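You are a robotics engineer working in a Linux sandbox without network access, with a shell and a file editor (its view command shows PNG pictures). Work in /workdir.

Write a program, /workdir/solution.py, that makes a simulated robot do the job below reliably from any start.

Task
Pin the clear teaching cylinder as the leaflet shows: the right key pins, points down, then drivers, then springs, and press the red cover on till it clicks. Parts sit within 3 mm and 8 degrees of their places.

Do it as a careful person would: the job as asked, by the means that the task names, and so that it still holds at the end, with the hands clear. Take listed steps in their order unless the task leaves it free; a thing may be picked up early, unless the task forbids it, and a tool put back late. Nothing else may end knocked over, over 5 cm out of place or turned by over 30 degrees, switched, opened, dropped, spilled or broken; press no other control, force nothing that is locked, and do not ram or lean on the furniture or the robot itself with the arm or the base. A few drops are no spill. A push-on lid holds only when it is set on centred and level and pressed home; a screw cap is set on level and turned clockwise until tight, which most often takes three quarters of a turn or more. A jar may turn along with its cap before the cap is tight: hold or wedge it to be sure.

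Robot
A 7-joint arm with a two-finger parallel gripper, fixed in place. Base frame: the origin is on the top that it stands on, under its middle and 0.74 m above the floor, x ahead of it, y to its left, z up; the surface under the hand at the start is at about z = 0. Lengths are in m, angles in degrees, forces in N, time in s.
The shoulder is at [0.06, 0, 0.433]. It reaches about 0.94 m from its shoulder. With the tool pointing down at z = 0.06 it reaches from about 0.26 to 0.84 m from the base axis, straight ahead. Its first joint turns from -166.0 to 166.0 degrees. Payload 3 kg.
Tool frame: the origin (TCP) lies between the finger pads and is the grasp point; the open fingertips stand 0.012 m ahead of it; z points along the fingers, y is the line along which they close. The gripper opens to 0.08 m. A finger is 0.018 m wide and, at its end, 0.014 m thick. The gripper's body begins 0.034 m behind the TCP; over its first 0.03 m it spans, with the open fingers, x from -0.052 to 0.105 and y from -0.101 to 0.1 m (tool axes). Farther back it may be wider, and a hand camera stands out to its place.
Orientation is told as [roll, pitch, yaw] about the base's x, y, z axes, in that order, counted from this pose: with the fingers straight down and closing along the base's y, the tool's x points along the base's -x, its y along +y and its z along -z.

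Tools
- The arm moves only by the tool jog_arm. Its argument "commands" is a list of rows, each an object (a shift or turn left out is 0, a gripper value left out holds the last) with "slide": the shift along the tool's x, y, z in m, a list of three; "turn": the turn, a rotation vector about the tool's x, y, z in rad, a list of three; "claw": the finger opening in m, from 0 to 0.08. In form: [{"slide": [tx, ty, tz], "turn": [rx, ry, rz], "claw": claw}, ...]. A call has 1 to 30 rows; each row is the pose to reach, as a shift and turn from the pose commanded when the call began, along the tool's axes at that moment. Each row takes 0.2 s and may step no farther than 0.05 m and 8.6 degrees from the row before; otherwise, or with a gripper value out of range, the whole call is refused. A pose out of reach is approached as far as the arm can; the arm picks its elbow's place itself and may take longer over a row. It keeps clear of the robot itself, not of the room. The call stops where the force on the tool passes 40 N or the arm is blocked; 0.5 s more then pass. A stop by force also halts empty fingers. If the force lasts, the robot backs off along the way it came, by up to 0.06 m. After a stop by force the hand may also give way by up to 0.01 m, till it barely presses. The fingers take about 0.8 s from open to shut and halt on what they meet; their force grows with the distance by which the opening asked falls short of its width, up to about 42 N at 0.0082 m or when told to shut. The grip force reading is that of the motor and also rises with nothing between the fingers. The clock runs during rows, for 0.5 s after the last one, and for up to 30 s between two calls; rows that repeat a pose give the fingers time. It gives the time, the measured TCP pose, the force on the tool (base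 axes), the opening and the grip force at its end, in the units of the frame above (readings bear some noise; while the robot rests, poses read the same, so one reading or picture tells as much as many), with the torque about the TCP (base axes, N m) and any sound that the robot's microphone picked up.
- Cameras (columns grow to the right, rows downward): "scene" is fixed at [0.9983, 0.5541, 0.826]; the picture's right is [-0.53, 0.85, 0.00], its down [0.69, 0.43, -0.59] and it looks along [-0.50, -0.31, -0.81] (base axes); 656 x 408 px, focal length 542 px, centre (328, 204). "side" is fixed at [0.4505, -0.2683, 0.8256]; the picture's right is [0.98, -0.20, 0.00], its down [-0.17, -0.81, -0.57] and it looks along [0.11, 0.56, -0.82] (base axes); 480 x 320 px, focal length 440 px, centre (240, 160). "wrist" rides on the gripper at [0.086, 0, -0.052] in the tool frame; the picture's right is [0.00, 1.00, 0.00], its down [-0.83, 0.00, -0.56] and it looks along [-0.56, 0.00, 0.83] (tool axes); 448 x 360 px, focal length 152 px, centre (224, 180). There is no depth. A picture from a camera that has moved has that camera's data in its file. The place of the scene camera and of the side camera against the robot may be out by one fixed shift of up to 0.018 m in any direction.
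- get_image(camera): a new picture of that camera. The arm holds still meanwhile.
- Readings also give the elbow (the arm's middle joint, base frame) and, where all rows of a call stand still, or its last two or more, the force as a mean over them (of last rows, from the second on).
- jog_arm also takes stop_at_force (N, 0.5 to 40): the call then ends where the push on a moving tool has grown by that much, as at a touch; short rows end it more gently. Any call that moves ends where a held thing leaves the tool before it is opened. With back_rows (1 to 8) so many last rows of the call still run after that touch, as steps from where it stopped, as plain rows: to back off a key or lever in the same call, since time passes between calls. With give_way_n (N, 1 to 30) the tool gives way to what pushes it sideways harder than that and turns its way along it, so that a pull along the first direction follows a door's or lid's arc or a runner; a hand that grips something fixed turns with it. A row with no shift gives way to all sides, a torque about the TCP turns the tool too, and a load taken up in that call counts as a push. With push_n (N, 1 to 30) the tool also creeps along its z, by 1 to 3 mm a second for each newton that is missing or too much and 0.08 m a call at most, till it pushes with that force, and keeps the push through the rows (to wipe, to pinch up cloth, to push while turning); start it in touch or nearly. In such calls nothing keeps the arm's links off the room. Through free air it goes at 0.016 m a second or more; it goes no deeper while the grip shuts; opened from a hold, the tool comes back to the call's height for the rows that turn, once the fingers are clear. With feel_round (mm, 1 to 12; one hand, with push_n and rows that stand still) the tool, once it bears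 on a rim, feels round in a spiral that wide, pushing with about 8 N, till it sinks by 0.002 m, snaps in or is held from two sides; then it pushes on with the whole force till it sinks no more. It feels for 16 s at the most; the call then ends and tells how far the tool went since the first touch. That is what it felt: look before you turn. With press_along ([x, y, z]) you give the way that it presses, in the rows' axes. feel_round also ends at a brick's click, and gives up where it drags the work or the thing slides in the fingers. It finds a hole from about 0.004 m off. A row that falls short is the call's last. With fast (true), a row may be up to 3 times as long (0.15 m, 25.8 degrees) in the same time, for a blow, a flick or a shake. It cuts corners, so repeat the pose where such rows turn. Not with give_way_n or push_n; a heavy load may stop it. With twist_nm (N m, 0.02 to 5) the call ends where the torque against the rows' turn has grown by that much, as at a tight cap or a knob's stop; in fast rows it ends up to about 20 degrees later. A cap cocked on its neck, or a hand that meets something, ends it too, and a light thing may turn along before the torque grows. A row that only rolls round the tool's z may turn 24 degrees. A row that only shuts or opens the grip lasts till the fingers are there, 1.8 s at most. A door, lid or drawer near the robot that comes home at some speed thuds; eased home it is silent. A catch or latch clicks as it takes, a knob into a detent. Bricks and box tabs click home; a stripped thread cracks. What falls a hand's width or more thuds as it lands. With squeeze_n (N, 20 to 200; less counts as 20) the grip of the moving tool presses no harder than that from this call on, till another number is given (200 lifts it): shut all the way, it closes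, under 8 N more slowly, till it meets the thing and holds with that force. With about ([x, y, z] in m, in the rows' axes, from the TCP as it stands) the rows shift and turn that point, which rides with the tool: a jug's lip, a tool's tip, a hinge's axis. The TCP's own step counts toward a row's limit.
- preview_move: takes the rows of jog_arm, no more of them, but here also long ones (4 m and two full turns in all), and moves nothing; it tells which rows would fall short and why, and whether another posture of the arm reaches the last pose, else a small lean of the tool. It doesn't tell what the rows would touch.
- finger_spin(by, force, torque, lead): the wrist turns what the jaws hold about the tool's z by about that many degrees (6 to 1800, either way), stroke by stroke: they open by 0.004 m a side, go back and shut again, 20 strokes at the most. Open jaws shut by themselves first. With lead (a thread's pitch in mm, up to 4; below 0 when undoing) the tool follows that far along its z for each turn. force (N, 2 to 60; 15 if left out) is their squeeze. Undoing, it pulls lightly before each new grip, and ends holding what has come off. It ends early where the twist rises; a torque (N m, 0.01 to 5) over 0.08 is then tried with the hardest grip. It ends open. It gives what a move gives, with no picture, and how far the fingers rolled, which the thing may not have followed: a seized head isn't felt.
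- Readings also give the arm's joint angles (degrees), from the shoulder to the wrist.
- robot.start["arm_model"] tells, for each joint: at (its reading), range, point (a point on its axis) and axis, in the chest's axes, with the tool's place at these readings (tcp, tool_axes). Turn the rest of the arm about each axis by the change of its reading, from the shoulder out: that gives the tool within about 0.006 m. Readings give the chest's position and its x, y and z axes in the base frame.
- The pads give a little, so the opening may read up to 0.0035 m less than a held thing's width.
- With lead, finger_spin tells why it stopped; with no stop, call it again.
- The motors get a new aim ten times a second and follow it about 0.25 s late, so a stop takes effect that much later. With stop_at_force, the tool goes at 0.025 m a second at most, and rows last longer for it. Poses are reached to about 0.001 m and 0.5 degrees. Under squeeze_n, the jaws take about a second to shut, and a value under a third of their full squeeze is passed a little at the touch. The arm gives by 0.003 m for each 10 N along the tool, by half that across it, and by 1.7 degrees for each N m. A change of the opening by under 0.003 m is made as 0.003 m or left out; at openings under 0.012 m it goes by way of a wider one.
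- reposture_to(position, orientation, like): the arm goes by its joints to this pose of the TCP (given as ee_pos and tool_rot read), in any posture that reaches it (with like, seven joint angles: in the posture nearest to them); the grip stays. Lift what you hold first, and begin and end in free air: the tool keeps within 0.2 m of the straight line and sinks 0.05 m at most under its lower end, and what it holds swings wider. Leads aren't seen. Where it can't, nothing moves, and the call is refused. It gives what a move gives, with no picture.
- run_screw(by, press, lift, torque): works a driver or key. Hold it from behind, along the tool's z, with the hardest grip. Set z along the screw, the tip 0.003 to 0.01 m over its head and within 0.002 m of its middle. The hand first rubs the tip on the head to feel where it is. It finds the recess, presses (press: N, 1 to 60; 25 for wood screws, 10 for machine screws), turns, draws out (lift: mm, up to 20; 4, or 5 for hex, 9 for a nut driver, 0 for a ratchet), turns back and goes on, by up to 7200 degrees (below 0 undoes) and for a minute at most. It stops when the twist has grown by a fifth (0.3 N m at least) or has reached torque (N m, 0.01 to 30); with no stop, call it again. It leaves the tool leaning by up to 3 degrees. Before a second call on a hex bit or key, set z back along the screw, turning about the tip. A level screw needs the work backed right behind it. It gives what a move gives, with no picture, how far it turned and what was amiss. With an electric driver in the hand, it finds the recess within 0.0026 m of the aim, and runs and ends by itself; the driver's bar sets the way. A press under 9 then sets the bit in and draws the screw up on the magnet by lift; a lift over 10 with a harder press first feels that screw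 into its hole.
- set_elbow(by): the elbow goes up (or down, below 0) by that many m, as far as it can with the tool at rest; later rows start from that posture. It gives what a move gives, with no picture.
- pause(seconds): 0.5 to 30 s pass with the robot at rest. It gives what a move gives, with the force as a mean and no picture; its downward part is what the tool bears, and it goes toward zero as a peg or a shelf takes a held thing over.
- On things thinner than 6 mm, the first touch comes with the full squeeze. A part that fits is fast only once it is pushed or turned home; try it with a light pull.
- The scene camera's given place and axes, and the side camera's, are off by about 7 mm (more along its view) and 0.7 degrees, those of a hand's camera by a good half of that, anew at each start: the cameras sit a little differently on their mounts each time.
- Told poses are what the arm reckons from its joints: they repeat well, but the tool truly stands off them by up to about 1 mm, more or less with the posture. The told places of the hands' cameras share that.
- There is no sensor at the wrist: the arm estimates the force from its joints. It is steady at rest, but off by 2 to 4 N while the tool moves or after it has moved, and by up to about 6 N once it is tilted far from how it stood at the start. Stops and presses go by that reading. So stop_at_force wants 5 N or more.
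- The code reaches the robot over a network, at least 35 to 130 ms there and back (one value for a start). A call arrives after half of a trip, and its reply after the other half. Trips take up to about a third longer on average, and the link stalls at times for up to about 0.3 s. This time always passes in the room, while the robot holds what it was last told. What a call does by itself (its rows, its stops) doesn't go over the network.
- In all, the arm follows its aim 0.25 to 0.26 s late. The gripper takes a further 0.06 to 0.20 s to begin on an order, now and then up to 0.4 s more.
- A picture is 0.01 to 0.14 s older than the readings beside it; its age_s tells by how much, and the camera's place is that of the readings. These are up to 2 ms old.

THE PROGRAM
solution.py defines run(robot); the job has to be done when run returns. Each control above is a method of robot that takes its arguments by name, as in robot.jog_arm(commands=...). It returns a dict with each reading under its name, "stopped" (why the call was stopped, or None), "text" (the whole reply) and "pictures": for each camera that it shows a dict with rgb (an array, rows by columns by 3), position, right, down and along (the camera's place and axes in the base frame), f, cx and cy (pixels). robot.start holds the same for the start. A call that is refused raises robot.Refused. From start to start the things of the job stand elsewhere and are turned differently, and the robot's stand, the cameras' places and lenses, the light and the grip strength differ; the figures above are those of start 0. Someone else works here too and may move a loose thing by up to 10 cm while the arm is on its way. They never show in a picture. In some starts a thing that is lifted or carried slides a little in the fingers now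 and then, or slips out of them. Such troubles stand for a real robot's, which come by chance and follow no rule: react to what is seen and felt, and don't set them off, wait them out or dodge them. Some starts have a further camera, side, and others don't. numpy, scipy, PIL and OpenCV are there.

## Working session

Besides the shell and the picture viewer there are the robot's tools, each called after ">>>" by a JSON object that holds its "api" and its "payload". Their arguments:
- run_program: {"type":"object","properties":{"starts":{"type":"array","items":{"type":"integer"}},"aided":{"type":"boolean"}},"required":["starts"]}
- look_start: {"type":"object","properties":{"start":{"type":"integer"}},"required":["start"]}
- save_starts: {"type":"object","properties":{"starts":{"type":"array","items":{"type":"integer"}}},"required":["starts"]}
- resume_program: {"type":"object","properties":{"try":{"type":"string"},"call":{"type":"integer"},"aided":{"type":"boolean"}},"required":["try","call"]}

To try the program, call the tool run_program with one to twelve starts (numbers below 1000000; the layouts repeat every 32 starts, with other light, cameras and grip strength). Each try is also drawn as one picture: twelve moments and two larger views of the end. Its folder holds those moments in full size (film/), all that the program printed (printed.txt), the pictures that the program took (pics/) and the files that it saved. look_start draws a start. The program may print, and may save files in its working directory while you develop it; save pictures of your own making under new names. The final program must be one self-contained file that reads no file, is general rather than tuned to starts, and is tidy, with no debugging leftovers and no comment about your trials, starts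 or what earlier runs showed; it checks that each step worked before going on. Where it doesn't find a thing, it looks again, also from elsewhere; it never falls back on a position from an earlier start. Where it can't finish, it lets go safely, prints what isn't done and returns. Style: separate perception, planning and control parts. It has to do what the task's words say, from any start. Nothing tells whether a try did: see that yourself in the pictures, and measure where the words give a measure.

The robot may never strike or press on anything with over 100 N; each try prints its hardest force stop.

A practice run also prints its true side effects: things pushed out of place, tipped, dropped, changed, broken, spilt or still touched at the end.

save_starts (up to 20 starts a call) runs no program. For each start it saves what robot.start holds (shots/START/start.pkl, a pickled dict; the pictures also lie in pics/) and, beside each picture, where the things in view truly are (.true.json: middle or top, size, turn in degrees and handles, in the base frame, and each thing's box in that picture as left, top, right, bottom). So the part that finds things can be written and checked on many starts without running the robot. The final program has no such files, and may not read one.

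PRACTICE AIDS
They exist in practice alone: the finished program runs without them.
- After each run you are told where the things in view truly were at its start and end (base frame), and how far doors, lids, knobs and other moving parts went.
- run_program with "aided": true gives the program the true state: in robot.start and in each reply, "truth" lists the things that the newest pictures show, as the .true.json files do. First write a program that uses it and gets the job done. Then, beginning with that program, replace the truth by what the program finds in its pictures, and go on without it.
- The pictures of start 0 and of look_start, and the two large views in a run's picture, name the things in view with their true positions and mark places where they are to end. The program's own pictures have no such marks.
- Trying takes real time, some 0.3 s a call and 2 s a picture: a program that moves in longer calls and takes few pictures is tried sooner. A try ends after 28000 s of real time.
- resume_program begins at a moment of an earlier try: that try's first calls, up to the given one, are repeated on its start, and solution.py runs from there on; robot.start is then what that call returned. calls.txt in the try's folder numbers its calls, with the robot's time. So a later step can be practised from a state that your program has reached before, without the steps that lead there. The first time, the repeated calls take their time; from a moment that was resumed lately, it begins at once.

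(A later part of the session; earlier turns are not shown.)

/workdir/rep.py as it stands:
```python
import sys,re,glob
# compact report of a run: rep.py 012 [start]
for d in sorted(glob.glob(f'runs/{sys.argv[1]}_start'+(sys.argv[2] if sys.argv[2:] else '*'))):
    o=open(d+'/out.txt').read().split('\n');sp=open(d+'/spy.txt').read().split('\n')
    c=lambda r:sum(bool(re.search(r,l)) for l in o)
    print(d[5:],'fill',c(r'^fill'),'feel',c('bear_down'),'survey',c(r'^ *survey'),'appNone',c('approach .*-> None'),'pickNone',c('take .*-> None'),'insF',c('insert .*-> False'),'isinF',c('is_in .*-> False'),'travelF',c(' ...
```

>>> {"api": "run_program", "payload": {"starts": [32,48,49,50,51,53,70,52], "aided": true}}

```text
start 32: the program ran to its end; ended at 571 s after 345 calls; force stops 3, the hardest at 40 N; side effects: none; picture: runs/025_start32/film.png
truly, at the start (base frame, m): green key pin middle [0.558, 0.313, 0.018], turned 45.0 degrees; brass driver pin middle [0.33, 0.094, 0.015], turned 20.0 degrees; pin spring middle [0.684, 0.303, 0.012], turned 45.0 degrees; red key pin middle [0.496, 0.251, 0.015], turned 45.0 degrees; brass driver pin middle [0.316, 0.133, 0.015], turned 20.0 degrees; pin spring middle [0.637, 0.242, 0.012], turned 179.0 degrees; purple key pin middle [0.53, 0.118, 0.017], turned 90.0 degrees; brass driver pin middle [0.302, 0.173, 0.015], turned 20.0 degrees; pin spring middle [0.594, 0.425, 0.016], turned 42.0 degrees; yellow key pin middle [0.527, 0.282, 0.017], turned 45.0 degrees; brass driver pin middle [0.288, 0.212, 0.015], turned 20.0 degrees; pin spring middle [0.563, 0.393, 0.012], turned -92.0 degrees; blue key pin middle [0.562, 0.153, 0.016], turned -22.0 degrees; brass driver pin middle [0.273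, 0.252, 0.015], turned 20.0 degrees; pin spring middle [0.485, 0.511, 0.012], turned -103.0 degrees; red spring cover middle [0.629, 0.53, 0.008], turned 116.0 degrees
truly, at the end (base frame, m): green key pin middle [0.415, 0.322, 0.067], turned 49.0 degrees; brass driver pin middle [0.444, 0.351, 0.092], turned 120.0 degrees; pin spring middle [0.414, 0.321, 0.115], turned 125.0 degrees; red key pin middle [0.43, 0.336, 0.07], turned 55.0 degrees; brass driver pin middle [0.46, 0.366, 0.092], turned 109.0 degrees; pin spring middle [0.43, 0.336, 0.115], turned 143.0 degrees; purple key pin middle [0.445, 0.351, 0.064], turned -178.0 degrees; brass driver pin middle [0.429, 0.336, 0.092], turned 116.0 degrees; pin spring middle [0.46, 0.366, 0.115], turned 112.0 degrees; yellow key pin middle [0.459, 0.366, 0.069], turned 59.0 degrees; brass driver pin middle [0.474, 0.381, 0.092], turned 81.0 degrees; pin spring middle [0.474, 0.381, 0.115], turned -8.0 degrees; blue key pin middle [0.474, 0.381, 0.066], turned 69.0 degrees; brass driver pin middle [0.415, 0.321, 0.092], turned -37.0 degrees; pin spring middle [0.444, 0.351, 0.115], turned -82.0 degrees; red spring cover middle [0.444, 0.351, 0.128], turned 45.0 degrees
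Done: the key pins, drivers and springs are in, and the cover has clicked.

start 48: the program ran to its end; ended at 621 s after 378 calls; force stops 1, the hardest at 40 N; side effects: none; picture: runs/025_start48/film.png
truly, at the start (base frame, m): green key pin middle [0.632, 0.267, 0.018], turned 46.0 degrees; brass driver pin middle [0.471, 0.039, 0.015], turned 48.0 degrees; pin spring middle [0.669, 0.122, 0.012], turned -54.0 degrees; red key pin middle [0.572, 0.203, 0.015], turned 46.0 degrees; brass driver pin middle [0.44, 0.067, 0.015], turned 48.0 degrees; pin spring middle [0.696, 0.309, 0.016], turned 46.0 degrees; purple key pin middle [0.63, 0.108, 0.017], turned -99.0 degrees; brass driver pin middle [0.409, 0.095, 0.015], turned 48.0 degrees; pin spring middle [0.666, 0.338, 0.016], turned 46.0 degrees; yellow key pin middle [0.602, 0.235, 0.017], turned 46.0 degrees; brass driver pin middle [0.377, 0.123, 0.015], turned 48.0 degrees; pin spring middle [0.566, 0.439, 0.012], turned 55.0 degrees; blue key pin middle [0.497, 0.11, 0.016], turned -162.0 degrees; brass driver pin middle [0.344, 0.219, 0.011], turned -91.0 degrees; pin spring middle [0.565, 0.373, 0.007], turned -43.0 degrees; red spring cover middle [0.721, 0.435, 0.008], turned 151.0 degrees
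truly, at the end (base frame, m): green key pin middle [0.487, 0.253, 0.067], turned 47.0 degrees; brass driver pin middle [0.531, 0.298, 0.092], turned 151.0 degrees; pin spring middle [0.501, 0.268, 0.115], turned 43.0 degrees; red key pin middle [0.502, 0.268, 0.07], turned 47.0 degrees; brass driver pin middle [0.517, 0.283, 0.092], turned 146.0 degrees; pin spring middle [0.546, 0.312, 0.115], turned 117.0 degrees; purple key pin middle [0.517, 0.283, 0.064], turned -4.0 degrees; brass driver pin middle [0.501, 0.267, 0.092], turned 166.0 degrees; pin spring middle [0.531, 0.298, 0.115], turned 116.0 degrees; yellow key pin middle [0.531, 0.298, 0.069], turned 46.0 degrees; brass driver pin middle [0.547, 0.313, 0.092], turned 123.0 degrees; pin spring middle [0.517, 0.283, 0.115], turned 146.0 degrees; blue key pin middle [0.546, 0.313, 0.066], turned -99.0 degrees; brass driver pin middle [0.486, 0.253, 0.092], turned -146.0 degrees; pin spring middle [0.487, 0.253, 0.115], turned 150.0 degrees; red spring cover middle [0.516, 0.283, 0.128], turned -135.0 degrees
Done: the key pins, drivers and springs are in, and the cover has clicked.

start 49: the program ran to its end; ended at 34 s after 18 calls; force stops 0; side effects: none; picture: runs/025_start49/film.png
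truly, at the start (base frame, m): green key pin middle [0.24, 0.54, 0.018], turned -137.0 degrees; brass driver pin middle [0.398, 0.714, 0.015], turned -142.0 degrees; pin spring middle [0.065, 0.511, 0.012], turned -142.0 degrees; red key pin middle [0.305, 0.6, 0.015], turned -137.0 degrees; brass driver pin middle [0.424, 0.681, 0.015], turned -142.0 degrees; pin spring middle [0.15, 0.465, 0.016], turned -135.0 degrees; purple key pin middle [0.254, 0.621, 0.021], turned -137.0 degrees; brass driver pin middle [0.45, 0.648, 0.015], turned -142.0 degrees; pin spring middle [0.199, 0.487, 0.012], turned 28.0 degrees; yellow key pin middle [0.273, 0.57, 0.017], turned -137.0 degrees; brass driver pin middle [0.476, 0.615, 0.015], turned -142.0 degrees; pin spring middle [0.245, 0.412, 0.012], turned 64.0 degrees; blue key pin middle [0.216, 0.683, 0.016], turned 48.0 degrees; brass driver pin middle [0.5, 0.505, 0.011], turned 49.0 degrees; pin spring middle [0.394, 0.347, 0.012], turned -112.0 degrees; red spring cover middle [0.043, 0.407, 0.008], turned -102.0 degrees
truly, at the end (base frame, m): green key pin middle [0.24, 0.54, 0.018], turned -137.0 degrees; brass driver pin middle [0.398, 0.714, 0.015], turned -142.0 degrees; pin spring middle [0.065, 0.511, 0.012], turned -142.0 degrees; red key pin middle [0.305, 0.6, 0.015], turned -137.0 degrees; brass driver pin middle [0.424, 0.681, 0.015], turned -142.0 degrees; pin spring middle [0.15, 0.465, 0.016], turned -135.0 degrees; purple key pin middle [0.254, 0.621, 0.021], turned -137.0 degrees; brass driver pin middle [0.45, 0.648, 0.015], turned -142.0 degrees; pin spring middle [0.199, 0.487, 0.012], turned 28.0 degrees; yellow key pin middle [0.273, 0.57, 0.017], turned -137.0 degrees; brass driver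 pin middle [0.476, 0.615, 0.015], turned -142.0 degrees; pin spring middle [0.245, 0.412, 0.012], turned 64.0 degrees; blue key pin middle [0.216, 0.683, 0.016], turned 48.0 degrees; brass driver pin middle [0.5, 0.505, 0.011], turned 49.0 degrees; pin spring middle [0.394, 0.347, 0.012], turned -112.0 degrees; red spring cover middle [0.043, 0.407, 0.008], turned -102.0 degrees
Stopped: the cylinder was not found. Not done: green in chamber 1, red in chamber 2, purple in chamber 3, yellow in chamber 4, blue in chamber 5, driver in chamber 1, driver in chamber 2, driver in chamber 3, driver in chamber 4, driver in chamber 5, spring in chamber 1, spring in chamber 2, spring in chamber 3, spring in chamber 4, spring in chamber 5, the cover.

start 50: the program ran to its end; ended at 831 s after 454 calls; force stops 0; side effects: none; picture: runs/025_start50/film.png
truly, at the start (base frame, m): green key pin middle [0.629, 0.245, 0.014], turned -45.0 degrees; brass driver pin middle [0.4, 0.0, 0.015], turned 32.0 degrees; pin spring middle [0.702, 0.194, 0.012], turned 41.0 degrees; red key pin middle [0.531, 0.145, 0.015], turned 45.0 degrees; brass driver pin middle [0.378, 0.035, 0.015], turned 32.0 degrees; pin spring middle [0.663, 0.278, 0.016], turned 45.0 degrees; purple key pin middle [0.472, 0.073, 0.017], turned -17.0 degrees; brass driver pin middle [0.356, 0.071, 0.015], turned 32.0 degrees; pin spring middle [0.633, 0.308, 0.016], turned 45.0 degrees; yellow key pin middle [0.562, 0.176, 0.017], turned 45.0 degrees; brass driver pin middle [0.334, 0.106, 0.015], turned 32.0 degrees; pin spring middle [0.603, 0.337, 0.016], turned 45.0 degrees; blue key pin middle [0.647, 0.092, 0.016], turned 24.0 degrees; brass driver pin middle [0.341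, 0.276, 0.011], turned 148.0 degrees; pin spring middle [0.5, 0.401, 0.012], turned -66.0 degrees; red spring cover middle [0.723, 0.388, 0.008], turned 177.0 degrees
truly, at the end (base frame, m): green key pin middle [0.452, 0.217, 0.067], turned -122.0 degrees; brass driver pin middle [0.496, 0.262, 0.092], turned -43.0 degrees; pin spring middle [0.451, 0.218, 0.115], turned 123.0 degrees; red key pin middle [0.467, 0.232, 0.07], turned 45.0 degrees; brass driver pin middle [0.466, 0.233, 0.092], turned 129.0 degrees; pin spring middle [0.467, 0.233, 0.115], turned 127.0 degrees; purple key pin middle [0.481, 0.247, 0.064], turned 58.0 degrees; brass driver pin middle [0.482, 0.247, 0.092], turned 124.0 degrees; pin spring middle [0.496, 0.262, 0.115], turned 120.0 degrees; yellow key pin middle [0.496, 0.262, 0.069], turned 45.0 degrees; brass driver pin middle [0.511, 0.277, 0.092], turned -8.0 degrees; pin spring middle [0.481, 0.247, 0.115], turned -32.0 degrees; blue key pin middle [0.511, 0.277, 0.066], turned 123.0 degrees; brass driver pin middle [0.452, 0.218, 0.092], turned 169.0 degrees; red spring cover middle [0.481, 0.247, 0.129], turned -135.0 degrees; teaching cylinder middle [0.466, 0.232, 0.064], turned 45.0 degrees
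Done: the key pins, drivers and springs are in, and the cover has clicked.

start 51: the program ran to its end; ended at 2466 s after 1121 calls; force stops 0; side effects: none; picture: runs/025_start51/film.png
truly, at the start (base frame, m): green key pin middle [0.635, 0.247, 0.014], turned -17.0 degrees; brass driver pin middle [0.428, -0.006, 0.015], turned 34.0 degrees; pin spring middle [0.725, 0.338, 0.012], turned -125.0 degrees; red key pin middle [0.485, 0.175, 0.015], turned 45.0 degrees; brass driver pin middle [0.405, 0.029, 0.015], turned 34.0 degrees; pin spring middle [0.623, 0.347, 0.016], turned 43.0 degrees; purple key pin middle [0.657, 0.206, 0.017], turned -107.0 degrees; brass driver pin middle [0.382, 0.064, 0.015], turned 34.0 degrees; pin spring middle [0.594, 0.27, 0.012], turned -103.0 degrees; yellow key pin middle [0.516, 0.206, 0.017], turned 45.0 degrees; brass driver pin middle [0.359, 0.099, 0.015], turned 34.0 degrees; pin spring middle [0.566, 0.409, 0.016], turned 43.0 degrees; blue key pin middle [0.568, 0.089, 0.016], turned -71.0 degrees; brass driver pin middle [0.265, 0.236, 0.011], turned 162.0 degrees; pin spring middle [0.376, 0.37, 0.012], turned -168.0 degrees; red spring cover middle [0.66, 0.501, 0.008], turned 20.0 degrees
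truly, at the end (base frame, m): green key pin middle [0.414, 0.25, 0.067], turned 66.0 degrees; brass driver pin middle [0.43, 0.265, 0.092], turned -33.0 degrees; pin spring middle [0.415, 0.25, 0.115], turned -43.0 degrees; red key pin middle [0.429, 0.265, 0.07], turned 40.0 degrees; brass driver pin middle [0.474, 0.308, 0.092], turned -57.0 degrees; pin spring middle [0.444, 0.28, 0.115], turned 119.0 degrees; purple key pin middle [0.445, 0.28, 0.064], turned -17.0 degrees; brass driver pin middle [0.459, 0.295, 0.092], turned 124.0 degrees; pin spring middle [0.474, 0.309, 0.115], turned -179.0 degrees; yellow key pin middle [0.459, 0.295, 0.069], turned 44.0 degrees; brass driver pin middle [0.445, 0.279, 0.092], turned 129.0 degrees; pin spring middle [0.46, 0.295, 0.115], turned 94.0 degrees; blue key pin middle [0.474, 0.309, 0.066], turned 55.0 degrees; brass driver pin middle [0.414, 0.251, 0.092], turned 122.0 degrees; pin spring middle [0.43, 0.265, 0.115], turned -159.0 degrees; red spring cover middle [0.653, 0.489, 0.008], turned -8.0 degrees
Stopped: the cover could not be put on. Not done: the cover.

start 53: the program ran to its end; ended at 664 s after 396 calls; force stops 1, the hardest at 40 N; side effects: none; picture: runs/025_start53/film.png
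truly, at the start (base frame, m): green key pin middle [0.605, 0.399, 0.014], turned 7.0 degrees; brass driver pin middle [0.459, 0.132, 0.015], turned 39.0 degrees; pin spring middle [0.692, 0.39, 0.016], turned 45.0 degrees; red key pin middle [0.534, 0.248, 0.015], turned 45.0 degrees; brass driver pin middle [0.432, 0.164, 0.015], turned 39.0 degrees; pin spring middle [0.663, 0.419, 0.016], turned 45.0 degrees; purple key pin middle [0.585, 0.228, 0.021], turned 45.0 degrees; brass driver pin middle [0.405, 0.196, 0.015], turned 39.0 degrees; pin spring middle [0.657, 0.466, 0.012], turned -29.0 degrees; yellow key pin middle [0.565, 0.279, 0.017], turned 45.0 degrees; brass driver pin middle [0.329, 0.382, 0.011], turned 125.0 degrees; pin spring middle [0.603, 0.479, 0.016], turned 45.0 degrees; blue key pin middle [0.554, 0.197, 0.02], turned 45.0 degrees; brass driver pin middle [0.292, 0.364, 0.011], turned -29.0 degrees; pin spring middle [0.466, 0.534, 0.012], turned -39.0 degrees; red spring cover middle [0.628, 0.605, 0.008], turned 126.0 degrees
truly, at the end (base frame, m): green key pin middle [0.45, 0.358, 0.067], turned 109.0 degrees; brass driver pin middle [0.509, 0.418, 0.092], turned 124.0 degrees; pin spring middle [0.494, 0.404, 0.115], turned 120.0 degrees; red key pin middle [0.464, 0.374, 0.07], turned 108.0 degrees; brass driver pin middle [0.494, 0.403, 0.092], turned 153.0 degrees; pin spring middle [0.465, 0.374, 0.115], turned 124.0 degrees; purple key pin middle [0.479, 0.388, 0.064], turned 125.0 degrees; brass driver pin middle [0.479, 0.388, 0.092], turned 107.0 degrees; pin spring middle [0.51, 0.418, 0.115], turned 37.0 degrees; yellow key pin middle [0.494, 0.403, 0.069], turned 78.0 degrees; brass driver pin middle [0.449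, 0.359, 0.092], turned 78.0 degrees; pin spring middle [0.479, 0.388, 0.115], turned -31.0 degrees; blue key pin middle [0.509, 0.418, 0.066], turned 126.0 degrees; brass driver pin middle [0.465, 0.374, 0.092], turned -12.0 degrees; pin spring middle [0.45, 0.358, 0.115], turned -70.0 degrees; red spring cover middle [0.479, 0.389, 0.129], turned 45.0 degrees
Done: the key pins, drivers and springs are in, and the cover has clicked.

start 70: the program ran to its end; ended at 565 s after 348 calls; force stops 3, the hardest at 40 N; side effects: none; picture: runs/025_start70/film.png
truly, at the start (base frame, m): green key pin middle [0.57, -0.211, 0.018], turned 0.0 degrees; brass driver pin middle [0.361, -0.299, 0.011], turned -8.0 degrees; pin spring middle [0.799, -0.168, 0.012], turned 115.0 degrees; red key pin middle [0.482, -0.211, 0.015], turned 0.0 degrees; brass driver pin middle [0.338, -0.171, 0.015], turned 8.0 degrees; pin spring middle [0.631, -0.256, 0.012], turned 4.0 degrees; purple key pin middle [0.619, -0.312, 0.017], turned 109.0 degrees; brass driver pin middle [0.332, -0.13, 0.015], turned 8.0 degrees; pin spring middle [0.665, -0.18, 0.016], turned 0.0 degrees; yellow key pin middle [0.526, -0.211, 0.017], turned 0.0 degrees; brass driver pin middle [0.326, -0.088, 0.015], turned 8.0 degrees; pin spring middle [0.714, -0.139, 0.007], turned 99.0 degrees; blue key pin middle [0.403, -0.324, 0.016], turned 78.0 degrees; brass driver pin middle [0.321, -0.047, 0.015], turned 8.0 degrees; pin spring middle [0.654, -0.037, 0.012], turned 67.0 degrees; red spring cover middle [0.782, -0.055, 0.008], turned 72.0 degrees
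truly, at the end (base frame, m): green key pin middle [0.469, -0.115, 0.067], turned 9.0 degrees; brass driver pin middle [0.469, -0.115, 0.092], turned -81.0 degrees; pin spring middle [0.511, -0.115, 0.115], turned -170.0 degrees; red key pin middle [0.49, -0.115, 0.07], turned 0.0 degrees; brass driver pin middle [0.511, -0.115, 0.092], turned 91.0 degrees; pin spring middle [0.554, -0.114, 0.115], turned 105.0 degrees; purple key pin middle [0.511, -0.114, 0.064], turned -164.0 degrees; brass driver pin middle [0.554, -0.115, 0.092], turned 26.0 degrees; pin spring middle [0.532, -0.114, 0.115], turned 75.0 degrees; yellow key pin middle [0.532, -0.114, 0.069], turned 0.0 degrees; brass driver pin middle [0.532, -0.114, 0.092], turned -27.0 degrees; pin spring middle [0.49, -0.115, 0.115], turned -165.0 degrees; blue key pin middle [0.553, -0.114, 0.066], turned 19.0 degrees; brass driver pin middle [0.491, -0.115, 0.092], turned 105.0 degrees; pin spring middle [0.469, -0.115, 0.115], turned 157.0 degrees; red spring cover middle [0.512, -0.115, 0.129], turned 0.0 degrees
Done: the key pins, drivers and springs are in, and the cover has clicked.

start 52: the program ran to its end; ended at 544 s after 340 calls; force stops 0; side effects: none; picture: runs/025_start52/film.png
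truly, at the start (base frame, m): green key pin middle [0.483, 0.271, 0.018], turned -179.0 degrees; brass driver pin middle [0.731, 0.254, 0.015], turned 171.0 degrees; pin spring middle [0.365, 0.362, 0.007], turned 177.0 degrees; red key pin middle [0.571, 0.271, 0.015], turned -179.0 degrees; brass driver pin middle [0.725, 0.212, 0.015], turned 171.0 degrees; pin spring middle [0.267, 0.2, 0.012], turned 171.0 degrees; purple key pin middle [0.526, 0.36, 0.017], turned 99.0 degrees; brass driver pin middle [0.719, 0.17, 0.015], turned 171.0 degrees; pin spring middle [0.385, 0.23, 0.016], turned 180.0 degrees; yellow key pin middle [0.527, 0.271, 0.017], turned -179.0 degrees; brass driver pin middle [0.712, 0.129, 0.015], turned 171.0 degrees; pin spring middle [0.36, 0.061, 0.012], turned -108.0 degrees; blue key pin middle [0.689, 0.309, 0.016], turned -61.0 degrees; brass driver pin middle [0.706, 0.087, 0.015], turned 171.0 degrees; pin spring middle [0.466, 0.016, 0.012], turned 94.0 degrees; red spring cover middle [0.243, 0.319, 0.008], turned -113.0 degrees
truly, at the end (base frame, m): green key pin middle [0.577, 0.165, 0.067], turned 168.0 degrees; brass driver pin middle [0.577, 0.165, 0.092], turned -113.0 degrees; pin spring middle [0.556, 0.165, 0.115], turned 106.0 degrees; red key pin middle [0.556, 0.165, 0.07], turned -21.0 degrees; brass driver pin middle [0.535, 0.165, 0.092], turned -168.0 degrees; pin spring middle [0.536, 0.165, 0.115], turned -152.0 degrees; purple key pin middle [0.535, 0.165, 0.064], turned 124.0 degrees; brass driver pin middle [0.493, 0.165, 0.092], turned -142.0 degrees; pin spring middle [0.514, 0.165, 0.115], turned 163.0 degrees; yellow key pin middle [0.514, 0.165, 0.069], turned -22.0 degrees; brass driver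 pin middle [0.514, 0.165, 0.092], turned 75.0 degrees; pin spring middle [0.577, 0.165, 0.115], turned -55.0 degrees; blue key pin middle [0.493, 0.165, 0.066], turned -20.0 degrees; brass driver pin middle [0.556, 0.165, 0.092], turned 166.0 degrees; pin spring middle [0.493, 0.165, 0.115], turned 64.0 degrees; red spring cover middle [0.535, 0.165, 0.129], turned 180.0 degrees
Done: the key pins, drivers and springs are in, and the cover has clicked.
```

```bash
cd /workdir; python3 rep.py 025; cat runs/025_start49/out.txt | cut -c1-200; cut -c1-220 runs/025_start49/spy.txt; cat src/c_cyl.py
```

```text
025_start32 fill 15 feel 5 survey 1 appNone 0 pickNone 0 insF 0 isinF 0 travelF 0 moveF 0 elbow 0 heard [('339', 'snap')] hard [('3', '40')] left [] []
025_start48 fill 15 feel 10 survey 1 appNone 1 pickNone 0 insF 0 isinF 0 travelF 0 moveF 1 elbow 0 heard [('372', 'snap')] hard [('1', '40')] left [] []
025_start49 fill 0 feel 0 survey 0 appNone 0 pickNone 0 insF 0 isinF 0 travelF 0 moveF 6 elbow 0 heard [] hard [] left [] []
025_start50 fill 15 feel 5 survey 2 appNone 10 pickNone 0 insF 0 isinF 0 travelF 0 moveF 0 elbow 0 heard [('448', 'snap')] hard [] left [] []
025_start51 fill 15 feel 51 survey 13 appNone 0 pickNone 0 insF 1 isinF 0 travelF 1 moveF 3 elbow 0 heard [('117', 'thud'), ('419', 'thud')] hard [] left ['117', '393', '419'] []
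025_start52 fill 15 feel 3 survey 1 appNone 0 pickNone 0 insF 0 isinF 0 travelF 0 moveF 0 elbow 0 heard [('334', 'snap')] hard [] left [] []
025_start53 fill 15 feel 11 survey 1 appNone 0 pickNone 0 insF 0 isinF 0 travelF 0 moveF 0 elbow 0 heard [('390', 'snap')] hard [('1', '40')] left [] []
025_start70 fill 15 feel 5 survey 1 appNone 0 pickNone 0 insF 0 isinF 0 travelF 0 moveF 0 elbow 0 heard [('342', 'snap')] hard [('3', '40')] left [] []
   move #1-2 P(327.8 489.7 300.0|61 0 0) -> False P(-31.9 345.8 308.6|7 0 0) [-3.2, -1.0, -1.0] None
  circle_cylinder #1-2 F(327.8 489.7 -134.0) [] -> None
   move #2-3 P(372.8 534.7 300.0|60 0 0) -> False P(-32.1 345.7 308.6|7 0 0) [-3.2, -1.0, -0.9] None
  circle_cylinder #2-3 F(372.8 534.7 46.0) [] -> None
   move #6-7 P(327.8 489.7 300.0|61 0 0) -> False P(-46.6 354.2 433.8|13 -0 -0) [-1.0, -1.2, 1.3] None
  circle_cylinder #6-7 F(327.8 489.7 -134.0) [ ] -> None
   move #7-8 P(332.4 490.2 300.0|61 0 0) -> False P(-46.6 354.1 433.8|13 -0 -0) [-0.9, -1.3, 1.2] None
  circle_cylinder #7-8 F(332.4 490.2 -136.0) [ ] -> None
   move #11-12 P(327.8 489.7 300.0|61 0 0) -> False P(-46.9 354.5 431.0|19 0 0) [-3.3, 0.6, 1.4] None
  circle_cylinder #11-12 F(327.8 489.7 -134.0) [ ] -> None
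   move #12-13 P(332.4 490.2 300.0|61 0 0) -> False P(-47.1 354.4 431.0|19 0 0) [-3.2, 0.6, 1.3] None
  circle_cylinder #12-13 F(332.4 490.2 -136.0) [ ] -> None
 let_go #16-17 -> None
stand_clear #16-18 -> None
1 jog prepare/find_cylinder/move 1.0 [-0.0782, 0.327, 0.3102] [0.0, 0.0, 0.1] [-0.7, -1.8, -2.6] 0.0799 [48.8, -52.3, 68.5, 157.5, 55.8, 63.0, 72.1] 
2 jog prepare/find_cylinder/circle_cylinder/move 7.0 [-0.0319, 0.3458, 0.3086] [0.1, 0.3, 6.8] [-3.2, -1.0, -1.0] 0.0799 [30.0, -78.7, 74.8, 155.0, 71.9, 86.2, 47.3]  out of reach, approached as far as the arm can: row 2
3 jog prepare/find_cylinder/circle_cylinder/move 7.7 [-0.0321, 0.3457, 0.3086] [0.2, 0.2, 6.8] [-3.2, -1.0, -0.9] 0.0799 [30.0, -78.7, 74.8, 155.0, 71.9, 86.1, 47.4]  out of reach, approached as far as the arm can: row 1
4 jog prepare/find_cylinder/move 9.3 [-0.0907, 0.3381, 0.4502] [-0.1, -0.1, 7.2] [0.7, 1.2, -2.2] 0.0799 [32.3, -78.3, 56.1, 141.5, 55.6, 100.4, 56.8] 
5 img 0 prepare/find_cylinder
6 img 1 prepare/find_cylinder
7 jog prepare/find_cylinder/circle_cylinder/move 18.4 [-0.0466, 0.3542, 0.4338] [-0.1, -0.1, 12.8] [-1.0, -1.2, 1.3] 0.0799 [28.9, -74.3, 57.8, 143.8, 54.7, 94.9, 46.1]  out of reach, approached as far as the arm can: ro
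8 jog prepare/find_cylinder/circle_cylinder/move 19.1 [-0.0466, 0.3541, 0.4338] [-0.1, -0.2, 12.8] [-0.9, -1.3, 1.2] 0.0799 [28.9, -74.4, 57.8, 143.8, 54.7, 94.9, 46.2]  out of reach, approached as far as the arm can: ro
9 jog prepare/find_cylinder/move 20.3 [-0.1007, 0.3354, 0.4504] [-0.1, -0.2, 12.8] [1.1, 0.0, 0.3] 0.0799 [33.9, -77.8, 56.3, 141.3, 55.4, 100.0, 53.1] 
10 img 2 prepare/find_cylinder
11 img 3 prepare/find_cylinder
12 jog prepare/find_cylinder/circle_cylinder/move 29.4 [-0.0469, 0.3545, 0.431] [0.1, 0.3, 18.8] [-3.3, 0.6, 1.4] 0.0799 [29.4, -73.7, 58.0, 144.2, 54.9, 94.2, 40.4]  out of reach, approached as far as the arm can: row 2
13 jog prepare/find_cylinder/circle_cylinder/move 30.2 [-0.0471, 0.3544, 0.431] [0.1, 0.1, 18.8] [-3.2, 0.6, 1.3] 0.0799 [29.4, -73.8, 58.0, 144.2, 54.9, 94.1, 40.5]  out of reach, approached as far as the arm can: row 1
14 jog prepare/find_cylinder/move 31.4 [-0.1016, 0.3346, 0.4505] [0.1, 0.1, 18.8] [-0.2, 0.8, 0.0] 0.0799 [35.0, -76.7, 56.2, 141.6, 55.1, 99.0, 47.8] 
15 img 4 prepare/find_cylinder
16 img 5 prepare/find_cylinder
17 jog stand_clear/let_go/rise/move 32.5 [-0.1009, 0.3348, 0.4504] [0.1, 0.1, 18.7] [-0.4, 0.3, 0.0] 0.0799 [34.9, -76.7, 56.1, 141.6, 55.0, 99.0, 47.7] 
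18 jog stand_clear/move 33.5 [-0.1009, 0.3348, 0.4504] [0.1, 0.1, 18.8] [-0.4, 0.5, 0.0] 0.0799 [34.9, -76.7, 56.1, 141.6, 55.0, 99.0, 47.7] 
# ---- The cylinder -----------------------------------------------------------

def top_pattern():
    """Points and normals of the white outline and the brass rings, and which are brass."""
    points, normals = rectangle_rim(OUTLINE, 0.0025)
    angles = np.radians(np.r_[np.linspace(28, 152, 12), np.linspace(208, 332, 12)])
    radial = np.array([heading(a) for a in angles])
    rings = np.concatenate([chamber(k, 0.0) + RING_RADIUS * radial for k in range(5)])
    is_ring = np.arange(len(points) + len(rings)) >= len(points)
    return np.r_[points, rings] + TOP_Z * UP, np.r_[normals, np.tile(radial, (5, 1))], is_ring


TOP_POINTS, TOP_NORMALS, IS_RING = top_pattern()


def search_cylinder(view, centre, half, count=1):
    """Likely places of the cylinder in a patch, each with a score of about 0 to 1."""
    chart = Chart(centre, half, 0.0015)
    lines = []
    for image, full in ((view.white, 20.0), (view.brass, 8.0)):
        laid = chart.lay_out(view, image, TOP_Z)
        ridges = np.clip((blur(laid, 0.6) - blur(laid, 2.0)) / full, -1, 1)
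        lines.append(ridges * (chart.lay_out(view, view.free, TOP_Z) > 0.99))
    rings = TOP_POINTS[IS_RING]
    sides = [TOP_POINTS[~IS_RING & (sign * TOP_POINTS[:, 1] > 0)] for sign in (-1, 1)]

    def score_at(yaw):
        terms = [chart.mean_over(lines[0], side, yaw) for side in sides]
        terms.append(chart.mean_over(lines[1], rings, yaw))
        return np.cbrt(np.prod(np.maximum(terms, 0), 0))

    places = chart.best_places(score_at, np.radians(np.arange(0, 180, 2.0)), count, 0.06)
    return [(score, bow_first(view, place)) for score, place in places]


def bow_first(view, place):
    """Of the two ways round, the one that has the key's bow where it is seen."""
    angles = np.linspace(0, np.pi, 15)
    arc = np.stack([np.cos(angles), 0 * angles, np.sin(angles)], 1)
    bow = np.concatenate([BOW_CENTRE + share * BOW_RADIUS * arc for share in (0.5, 0.7, 0.9)])
    brass = view.brass - np.median(view.brass)
    return max((place, place.reversed()), key=lambda p: np.median(view.sample(brass, p.at(bow))))


def mark_top(view, points, normals, reach):
    """Find the outline and the rings near the given points of the cylinder's top."""
    step = 0.00025
    across = np.arange(-reach - 0.003, reach + 0.003 + step / 2, step)
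    lines = points[:, None] + across[None, :, None] * normals[:, None]
    profiles = np.where(IS_RING[:, None], view.sample(view.brass, lines), view.sample(view.white, lines))
    offsets, strength = ridge_offsets(profiles, step, 0.0008, reach)
    seen = view.sees(lines).all(1)
    good = seen & (strength > np.where(IS_RING, 3.0, 6.0))
    return Marks.found(view, TOP_POINTS, points, normals, np.cross(normals, UP), offsets, good), seen


def fit_cylinder(view, guess, reach=0.012, free_height=False):
    """The cylinder's place near a guess, with the marks that show it; None if it isn't there."""
    lines = [np.clip((image - blur(image, 2.5)) / full, -1, 1)
             for image, full in ((view.white, 20.0), (view.brass, 10.0))]
    steps = np.arange(-reach, reach + 1e-6, 0.001)
    lifts = np.arange(-0.012, 0.0121, 0.002) if free_height else [0.0]
    shifts = np.array(list(itertools.product(steps, steps, [0.0])))
    best = -np.inf, None
    for lift, swing in itertools.product(lifts, np.radians([-4, -2, 0, 2, 4])):
        points = replace(guess, yaw=guess.yaw + swing).at(TOP_POINTS[::3] + lift * UP) + shifts[:, None]
        ring = IS_RING[::3]
        score = view.sample(lines[0], points[:, ~ring]).sum(1) + view.sample(lines[1], points[:, ring]).sum(1)
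        if score.max() > best[0]:
            dx, dy, _ = shifts[score.argmax()]
            best = score.max(), np.array([guess.x + dx, guess.y + dy, guess.yaw + swing, lift])

    def misses(x):
        lift_penalty = 0.0 if free_height else x[3] / 0.002
        return np.r_[marks.misses(view, Flat(*x[:3]).at(marks.local + x[3] * UP)), lift_penalty]

    x = best[1]
    for search in (0.002, 0.001):
        place = Flat(*x[:3])
        marks, seen = mark_top(view, place.at(TOP_POINTS + x[3] * UP), TOP_NORMALS @ place.axes.T, search)
        if len(marks.local) < 50:
            return None
        x = robust_fit(misses, x)
    if (np.abs(misses(x)) < 0.5).sum() < max(45, 0.45 * seen.sum()):
        return None
    return Flat(*x[:3]), marks


def calibrate_mount(views, all_marks, guess):
    """The hand camera's true seat on its mount, and the cylinder's place, from several views."""
    def misses(x):
        terms = []
        for view, marks in zip(views, all_marks):
            view.set_mount(x[3:])
            terms.append(marks.misses(view, Flat(*x[:3]).at(marks.local)))
        return np.concatenate(terms)

    x = np.r_[guess.x, guess.y, guess.yaw, np.zeros(6)]
    for scale in (10.0, 2.0, 0.5, 0.3, 0.3):
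        weights = 1 / np.hypot(1, misses(x) / scale)
        x = least_squares(lambda x: np.r_[weights * misses(x), x[3:] / 0.005], x, x_scale=1e-3).x
    return x[3:], Flat(*x[:3]), float(np.median(np.abs(misses(x))))


def calibrate(shots, guess):
    """The mount and the cylinder's place from pictures of the hand camera; None if they don't agree."""
    mount = np.zeros(6)
    for first in (True, False, False):
        views = [hand_view(*shot, mount) for shot in (shots[:4] if first else shots)]
        fits = [fit_cylinder(view, guess, 0.016 if first else 0.004, first) for view in views]
        seen = [(view, fit[1]) for view, fit in zip(views, fits) if fit]
        if len(seen) < (2 if first else 3):
            return None
        mount, guess, miss = calibrate_mount(*zip(*seen), guess)
    return (mount, guess) if miss < 0.35 else None
```

```bash
cd /workdir && n=$(grep -n "^fill" runs/025_start51/out.txt | tail -1 | cut -d: -f1); sed -n "$((n+1)),$((n+45))p" runs/025_start51/out.txt | cut -c1-250
```

```text
   approach_cover #387-390 P(658.8 501.6 17.6|20 -10 0) 0.0480 -> P(659.0 501.2 17.6|20 -10 0) S(660.3 501.6 8.2|0.0 0.2 20.1) true [0.66, 0.501, 0.008] yaw 20.0 tilt 0 z [0.0, 0.016]
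    move #392-393 P(658.8 500.8 32.6|20 -10 -0) P(658.8 500.8 180.0|20 -10 -0) -> False P(658.7 500.9 157.3|20 -10 -0) [0.8, -0.1, 0.3] the held thing left the tool
   lift #392-393 -> False
  take_cover #387-393 opt[None P(658.8 501.6 17.6|20 -10 0) g48] -> None
  let_go #393-395 -> None
 move_cover #387-395 -> None
  tour #398-413 -> [7]
  survey #413-413 [7] -> None F(444.0 279.5 44.7) S(655.9 504.6 7.4|-0.1 0.1 173.2) 1 2 orange(453.9 145.6 13.5 0.52) pink(566.1 185.2 22.5 0.35)
 find_cover #395-413 -> None S(655.9 504.6 7.4|-0.1 0.1 173.2) true [0.656, 0.504, 0.008] yaw -7.0 tilt 180 z [0.0, 0.016]
   approach_cover #413-416 P(654.5 504.8 16.7|-7 -10 0) 0.0480 -> P(654.8 503.9 17.6|-7 -10 0) S(656.2 503.7 8.2|-0.1 0.2 173.2) true [0.656, 0.504, 0.008] yaw -7.0 tilt 180 z [0.0, 0.016]
    move #418-419 P(654.9 504.2 32.9|-7 -10 0) P(654.9 504.2 180.0|-7 -10 0) -> False P(655.2 503.8 179.4|-7 -10 0) [0.0, 1.0, -0.9] the held thing left the tool
   lift #418-419 -> False
  take_cover #413-419 opt[None P(654.5 504.8 16.7|-7 -10 0) g48] -> None
   lower #421-422 P(654.8 503.9 17.6|-7 -10 0) -> False P(655.2 504.5 29.9|-7 -10 0) [0.2, 0.6, 2.3] 
  let_go #419-424 -> None
 move_cover #413-424 -> None
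  tour #427-443 -> [8]
  survey #443-443 [8] -> None F(444.0 279.5 44.7) S(652.5 484.8 8.4|-0.1 0.1 172.7) 1 2 orange(455.9 144.7 13.5 0.59) pink(568.0 185.2 22.5 0.36)
 find_cover #424-443 -> None S(652.5 484.8 8.4|-0.1 0.1 172.7) true [0.653, 0.484, 0.008] yaw -7.0 tilt 180 z [0.0, 0.016]
   approach_cover #443-446 P(652.5 484.8 16.4|-7 0 0) 0.0480 -> P(652.7 484.3 16.5|-7 0 0) S(652.7 484.3 8.5|-0.1 0.0 172.6) true [0.653, 0.484, 0.008] yaw -7.0 tilt 180 z [0.0, 0.016]
  take_cover #443-449 opt[None P(652.5 484.8 16.4|-7 0 0) g48] -> S(0.2 0.4 7.7|179.9 0.4 -0.1)
   see_held_cover #451-451 -> S(0.0 0.1 8.1|179.9 0.4 -0.1)  on cyl S(0.5 -56.8 171.8|-0.2 -0.1 -179.8) S(484.4 239.5 171.8|-0.2 -0.1 -135.0) true [0.484, 0.239, 0.172] yaw 45.0 tilt 180 z [0.163, 0.18]
   check_cylinder #451-451  -> None F(444.5 279.2 44.6)
   lower #453-454 P(444.6 279.2 137.1|45 -0 -0) -> False P(445.1 279.7 144.4|45 -0 -0) [-0.9, -0.2, -0.7] 
   see_held_cover #455-455 -> S(-0.0 0.0 8.3|179.8 0.3 -0.1)  on cyl S(0.8 -0.1 136.1|0.1 0.1 -179.8) S(445.2 279.7 136.1|0.1 0.1 -135.2) true [0.445, 0.28, 0.136] yaw 45.0 tilt 180 z [0.128, 0.144]
   bear_down #455-456 -> True P(446.9 278.8 144.3|44 -0 -0) [-0.2, 3.4, 5.9] None
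   see_held_cover #457-457 -> S(-0.0 0.0 8.3|179.9 0.3 0.1)  on cyl S(1.5 -2.0 136.0|0.1 0.1 179.2) S(447.0 278.9 136.0|0.1 0.1 -136.3) true [0.447, 0.278, 0.136] yaw 44.0 tilt 180 z [0.128, 0.144]
   see_held_cover #460-460 -> S(-0.0 0.0 8.3|179.9 0.4 0.1)  on cyl S(-0.5 -55.2 171.7|0.1 -0.2 180.0) S(482.9 239.5 171.7|0.1 -0.2 -135.5) true [0.483, 0.239, 0.172] yaw 45.0 tilt 180 z [0.163, 0.18]
   check_cylinder #460-460  -> None F(444.1 278.8 44.5)
   lower #462-463 P(444.1 278.8 137.3|45 -0 -0) -> False P(445.1 279.4 144.5|45 -0 -0) [-0.6, -0.4, 1.0] 
   see_held_cover #464-464 -> S(-0.0 0.0 8.4|179.9 0.3 0.1)  on cyl S(1.2 -0.3 136.1|0.1 -0.0 -180.0) S(445.2 279.4 136.1|0.1 -0.0 -135.5) true [0.445, 0.279, 0.136] yaw 45.0 tilt 180 z [0.128, 0.144]
   bear_down #464-465 -> True P(447.1 279.7 144.1|45 -0 -0) [-2.8, -0.6, 6.5] None
   see_held_cover #466-466 -> S(0.1 0.0 8.4|179.9 0.3 0.1)  on cyl S(2.7 -1.5 135.7|0.1 0.1 -179.5) S(447.1 279.7 135.7|0.1 0.1 -135.0) true [0.447, 0.279, 0.136] yaw 45.0 tilt 180 z [0.128, 0.144]
   see_held_cover #469-469 -> S(0.1 0.0 8.3|179.9 0.4 0.1)  on cyl S(0.3 -55.7 171.8|0.1 -0.1 -180.0) S(483.4 239.3 171.8|0.1 -0.1 -135.5) true [0.483, 0.239, 0.172] yaw 45.0 tilt 180 z [0.164, 0.18]
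   check_cylinder #469-469  -> None F(444.0 279.1 44.6)
   lower #471-472 P(444.1 279.1 137.3|45 -0 -0) -> False P(443.7 279.5 144.5|45 -0 -0) [0.0, 0.5, 0.5] 
   see_held_cover #473-473 -> S(0.0 0.0 8.4|179.9 0.2 0.1)  on cyl S(0.1 0.5 136.1|0.1 0.2 180.0) S(443.7 279.5 136.1|0.1 0.2 -135.5) true [0.444, 0.279, 0.136] yaw 45.0 tilt 180 z [0.128, 0.144]
   bear_down #473-474 -> True P(441.8 284.3 144.5|45 -0 -0) [-3.3, -4.2, 8.2] None
   see_held_cover #475-475 -> S(0.0 0.0 8.4|179.9 0.2 0.1)  on cyl S(2.1 5.3 136.1|0.1 0.1 180.0) S(441.8 284.3 136.1|0.1 0.1 -135.5) true [0.441, 0.284, 0.136] yaw 45.0 tilt 180 z [0.128, 0.144]
   see_held_cover #478-478 -> S(0.0 0.0 8.3|179.9 0.2 0.1)  on cyl S(0.1 -55.1 172.0|0.1 0.1 180.0) S(482.7 239.9 172.0|0.1 0.1 -135.5) true [0.482, 0.24, 0.172] yaw 44.0 tilt 180 z [0.164, 0.18]
   check_cylinder #478-478  -> None F(444.1 278.9 44.6)
   lower #480-481 P(444.0 278.9 137.3|45 -0 -0) -> False P(444.6 279.0 144.5|44 -0 -0) [0.3, 1.2, 1.4] 
   see_held_cover #482-482 -> S(0.0 0.0 8.4|179.9 0.2 0.1)  on cyl S(0.5 -0.4 136.1|0.2 0.1 179.7) S(444.7 279.0 136.1|0.2 0.1 -135.8) true [0.444, 0.279, 0.136] yaw 44.0 tilt 180 z [0.128, 0.144]
   bear_down #482-483 -> True P(439.9 275.1 144.4|44 -0 -0) [2.7, -1.6, 5.3] None
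   see_held_cover #484-484 -> S(0.1 -0.0 8.4|179.9 0.3 0.1)  on cyl S(-5.6 0.2 136.0|0.1 0.1 179.6) S(439.9 275.1 136.0|0.1 0.1 -135.9) true [0.44, 0.275, 0.136] yaw 44.0 tilt 180 z [0.128, 0.144]
```

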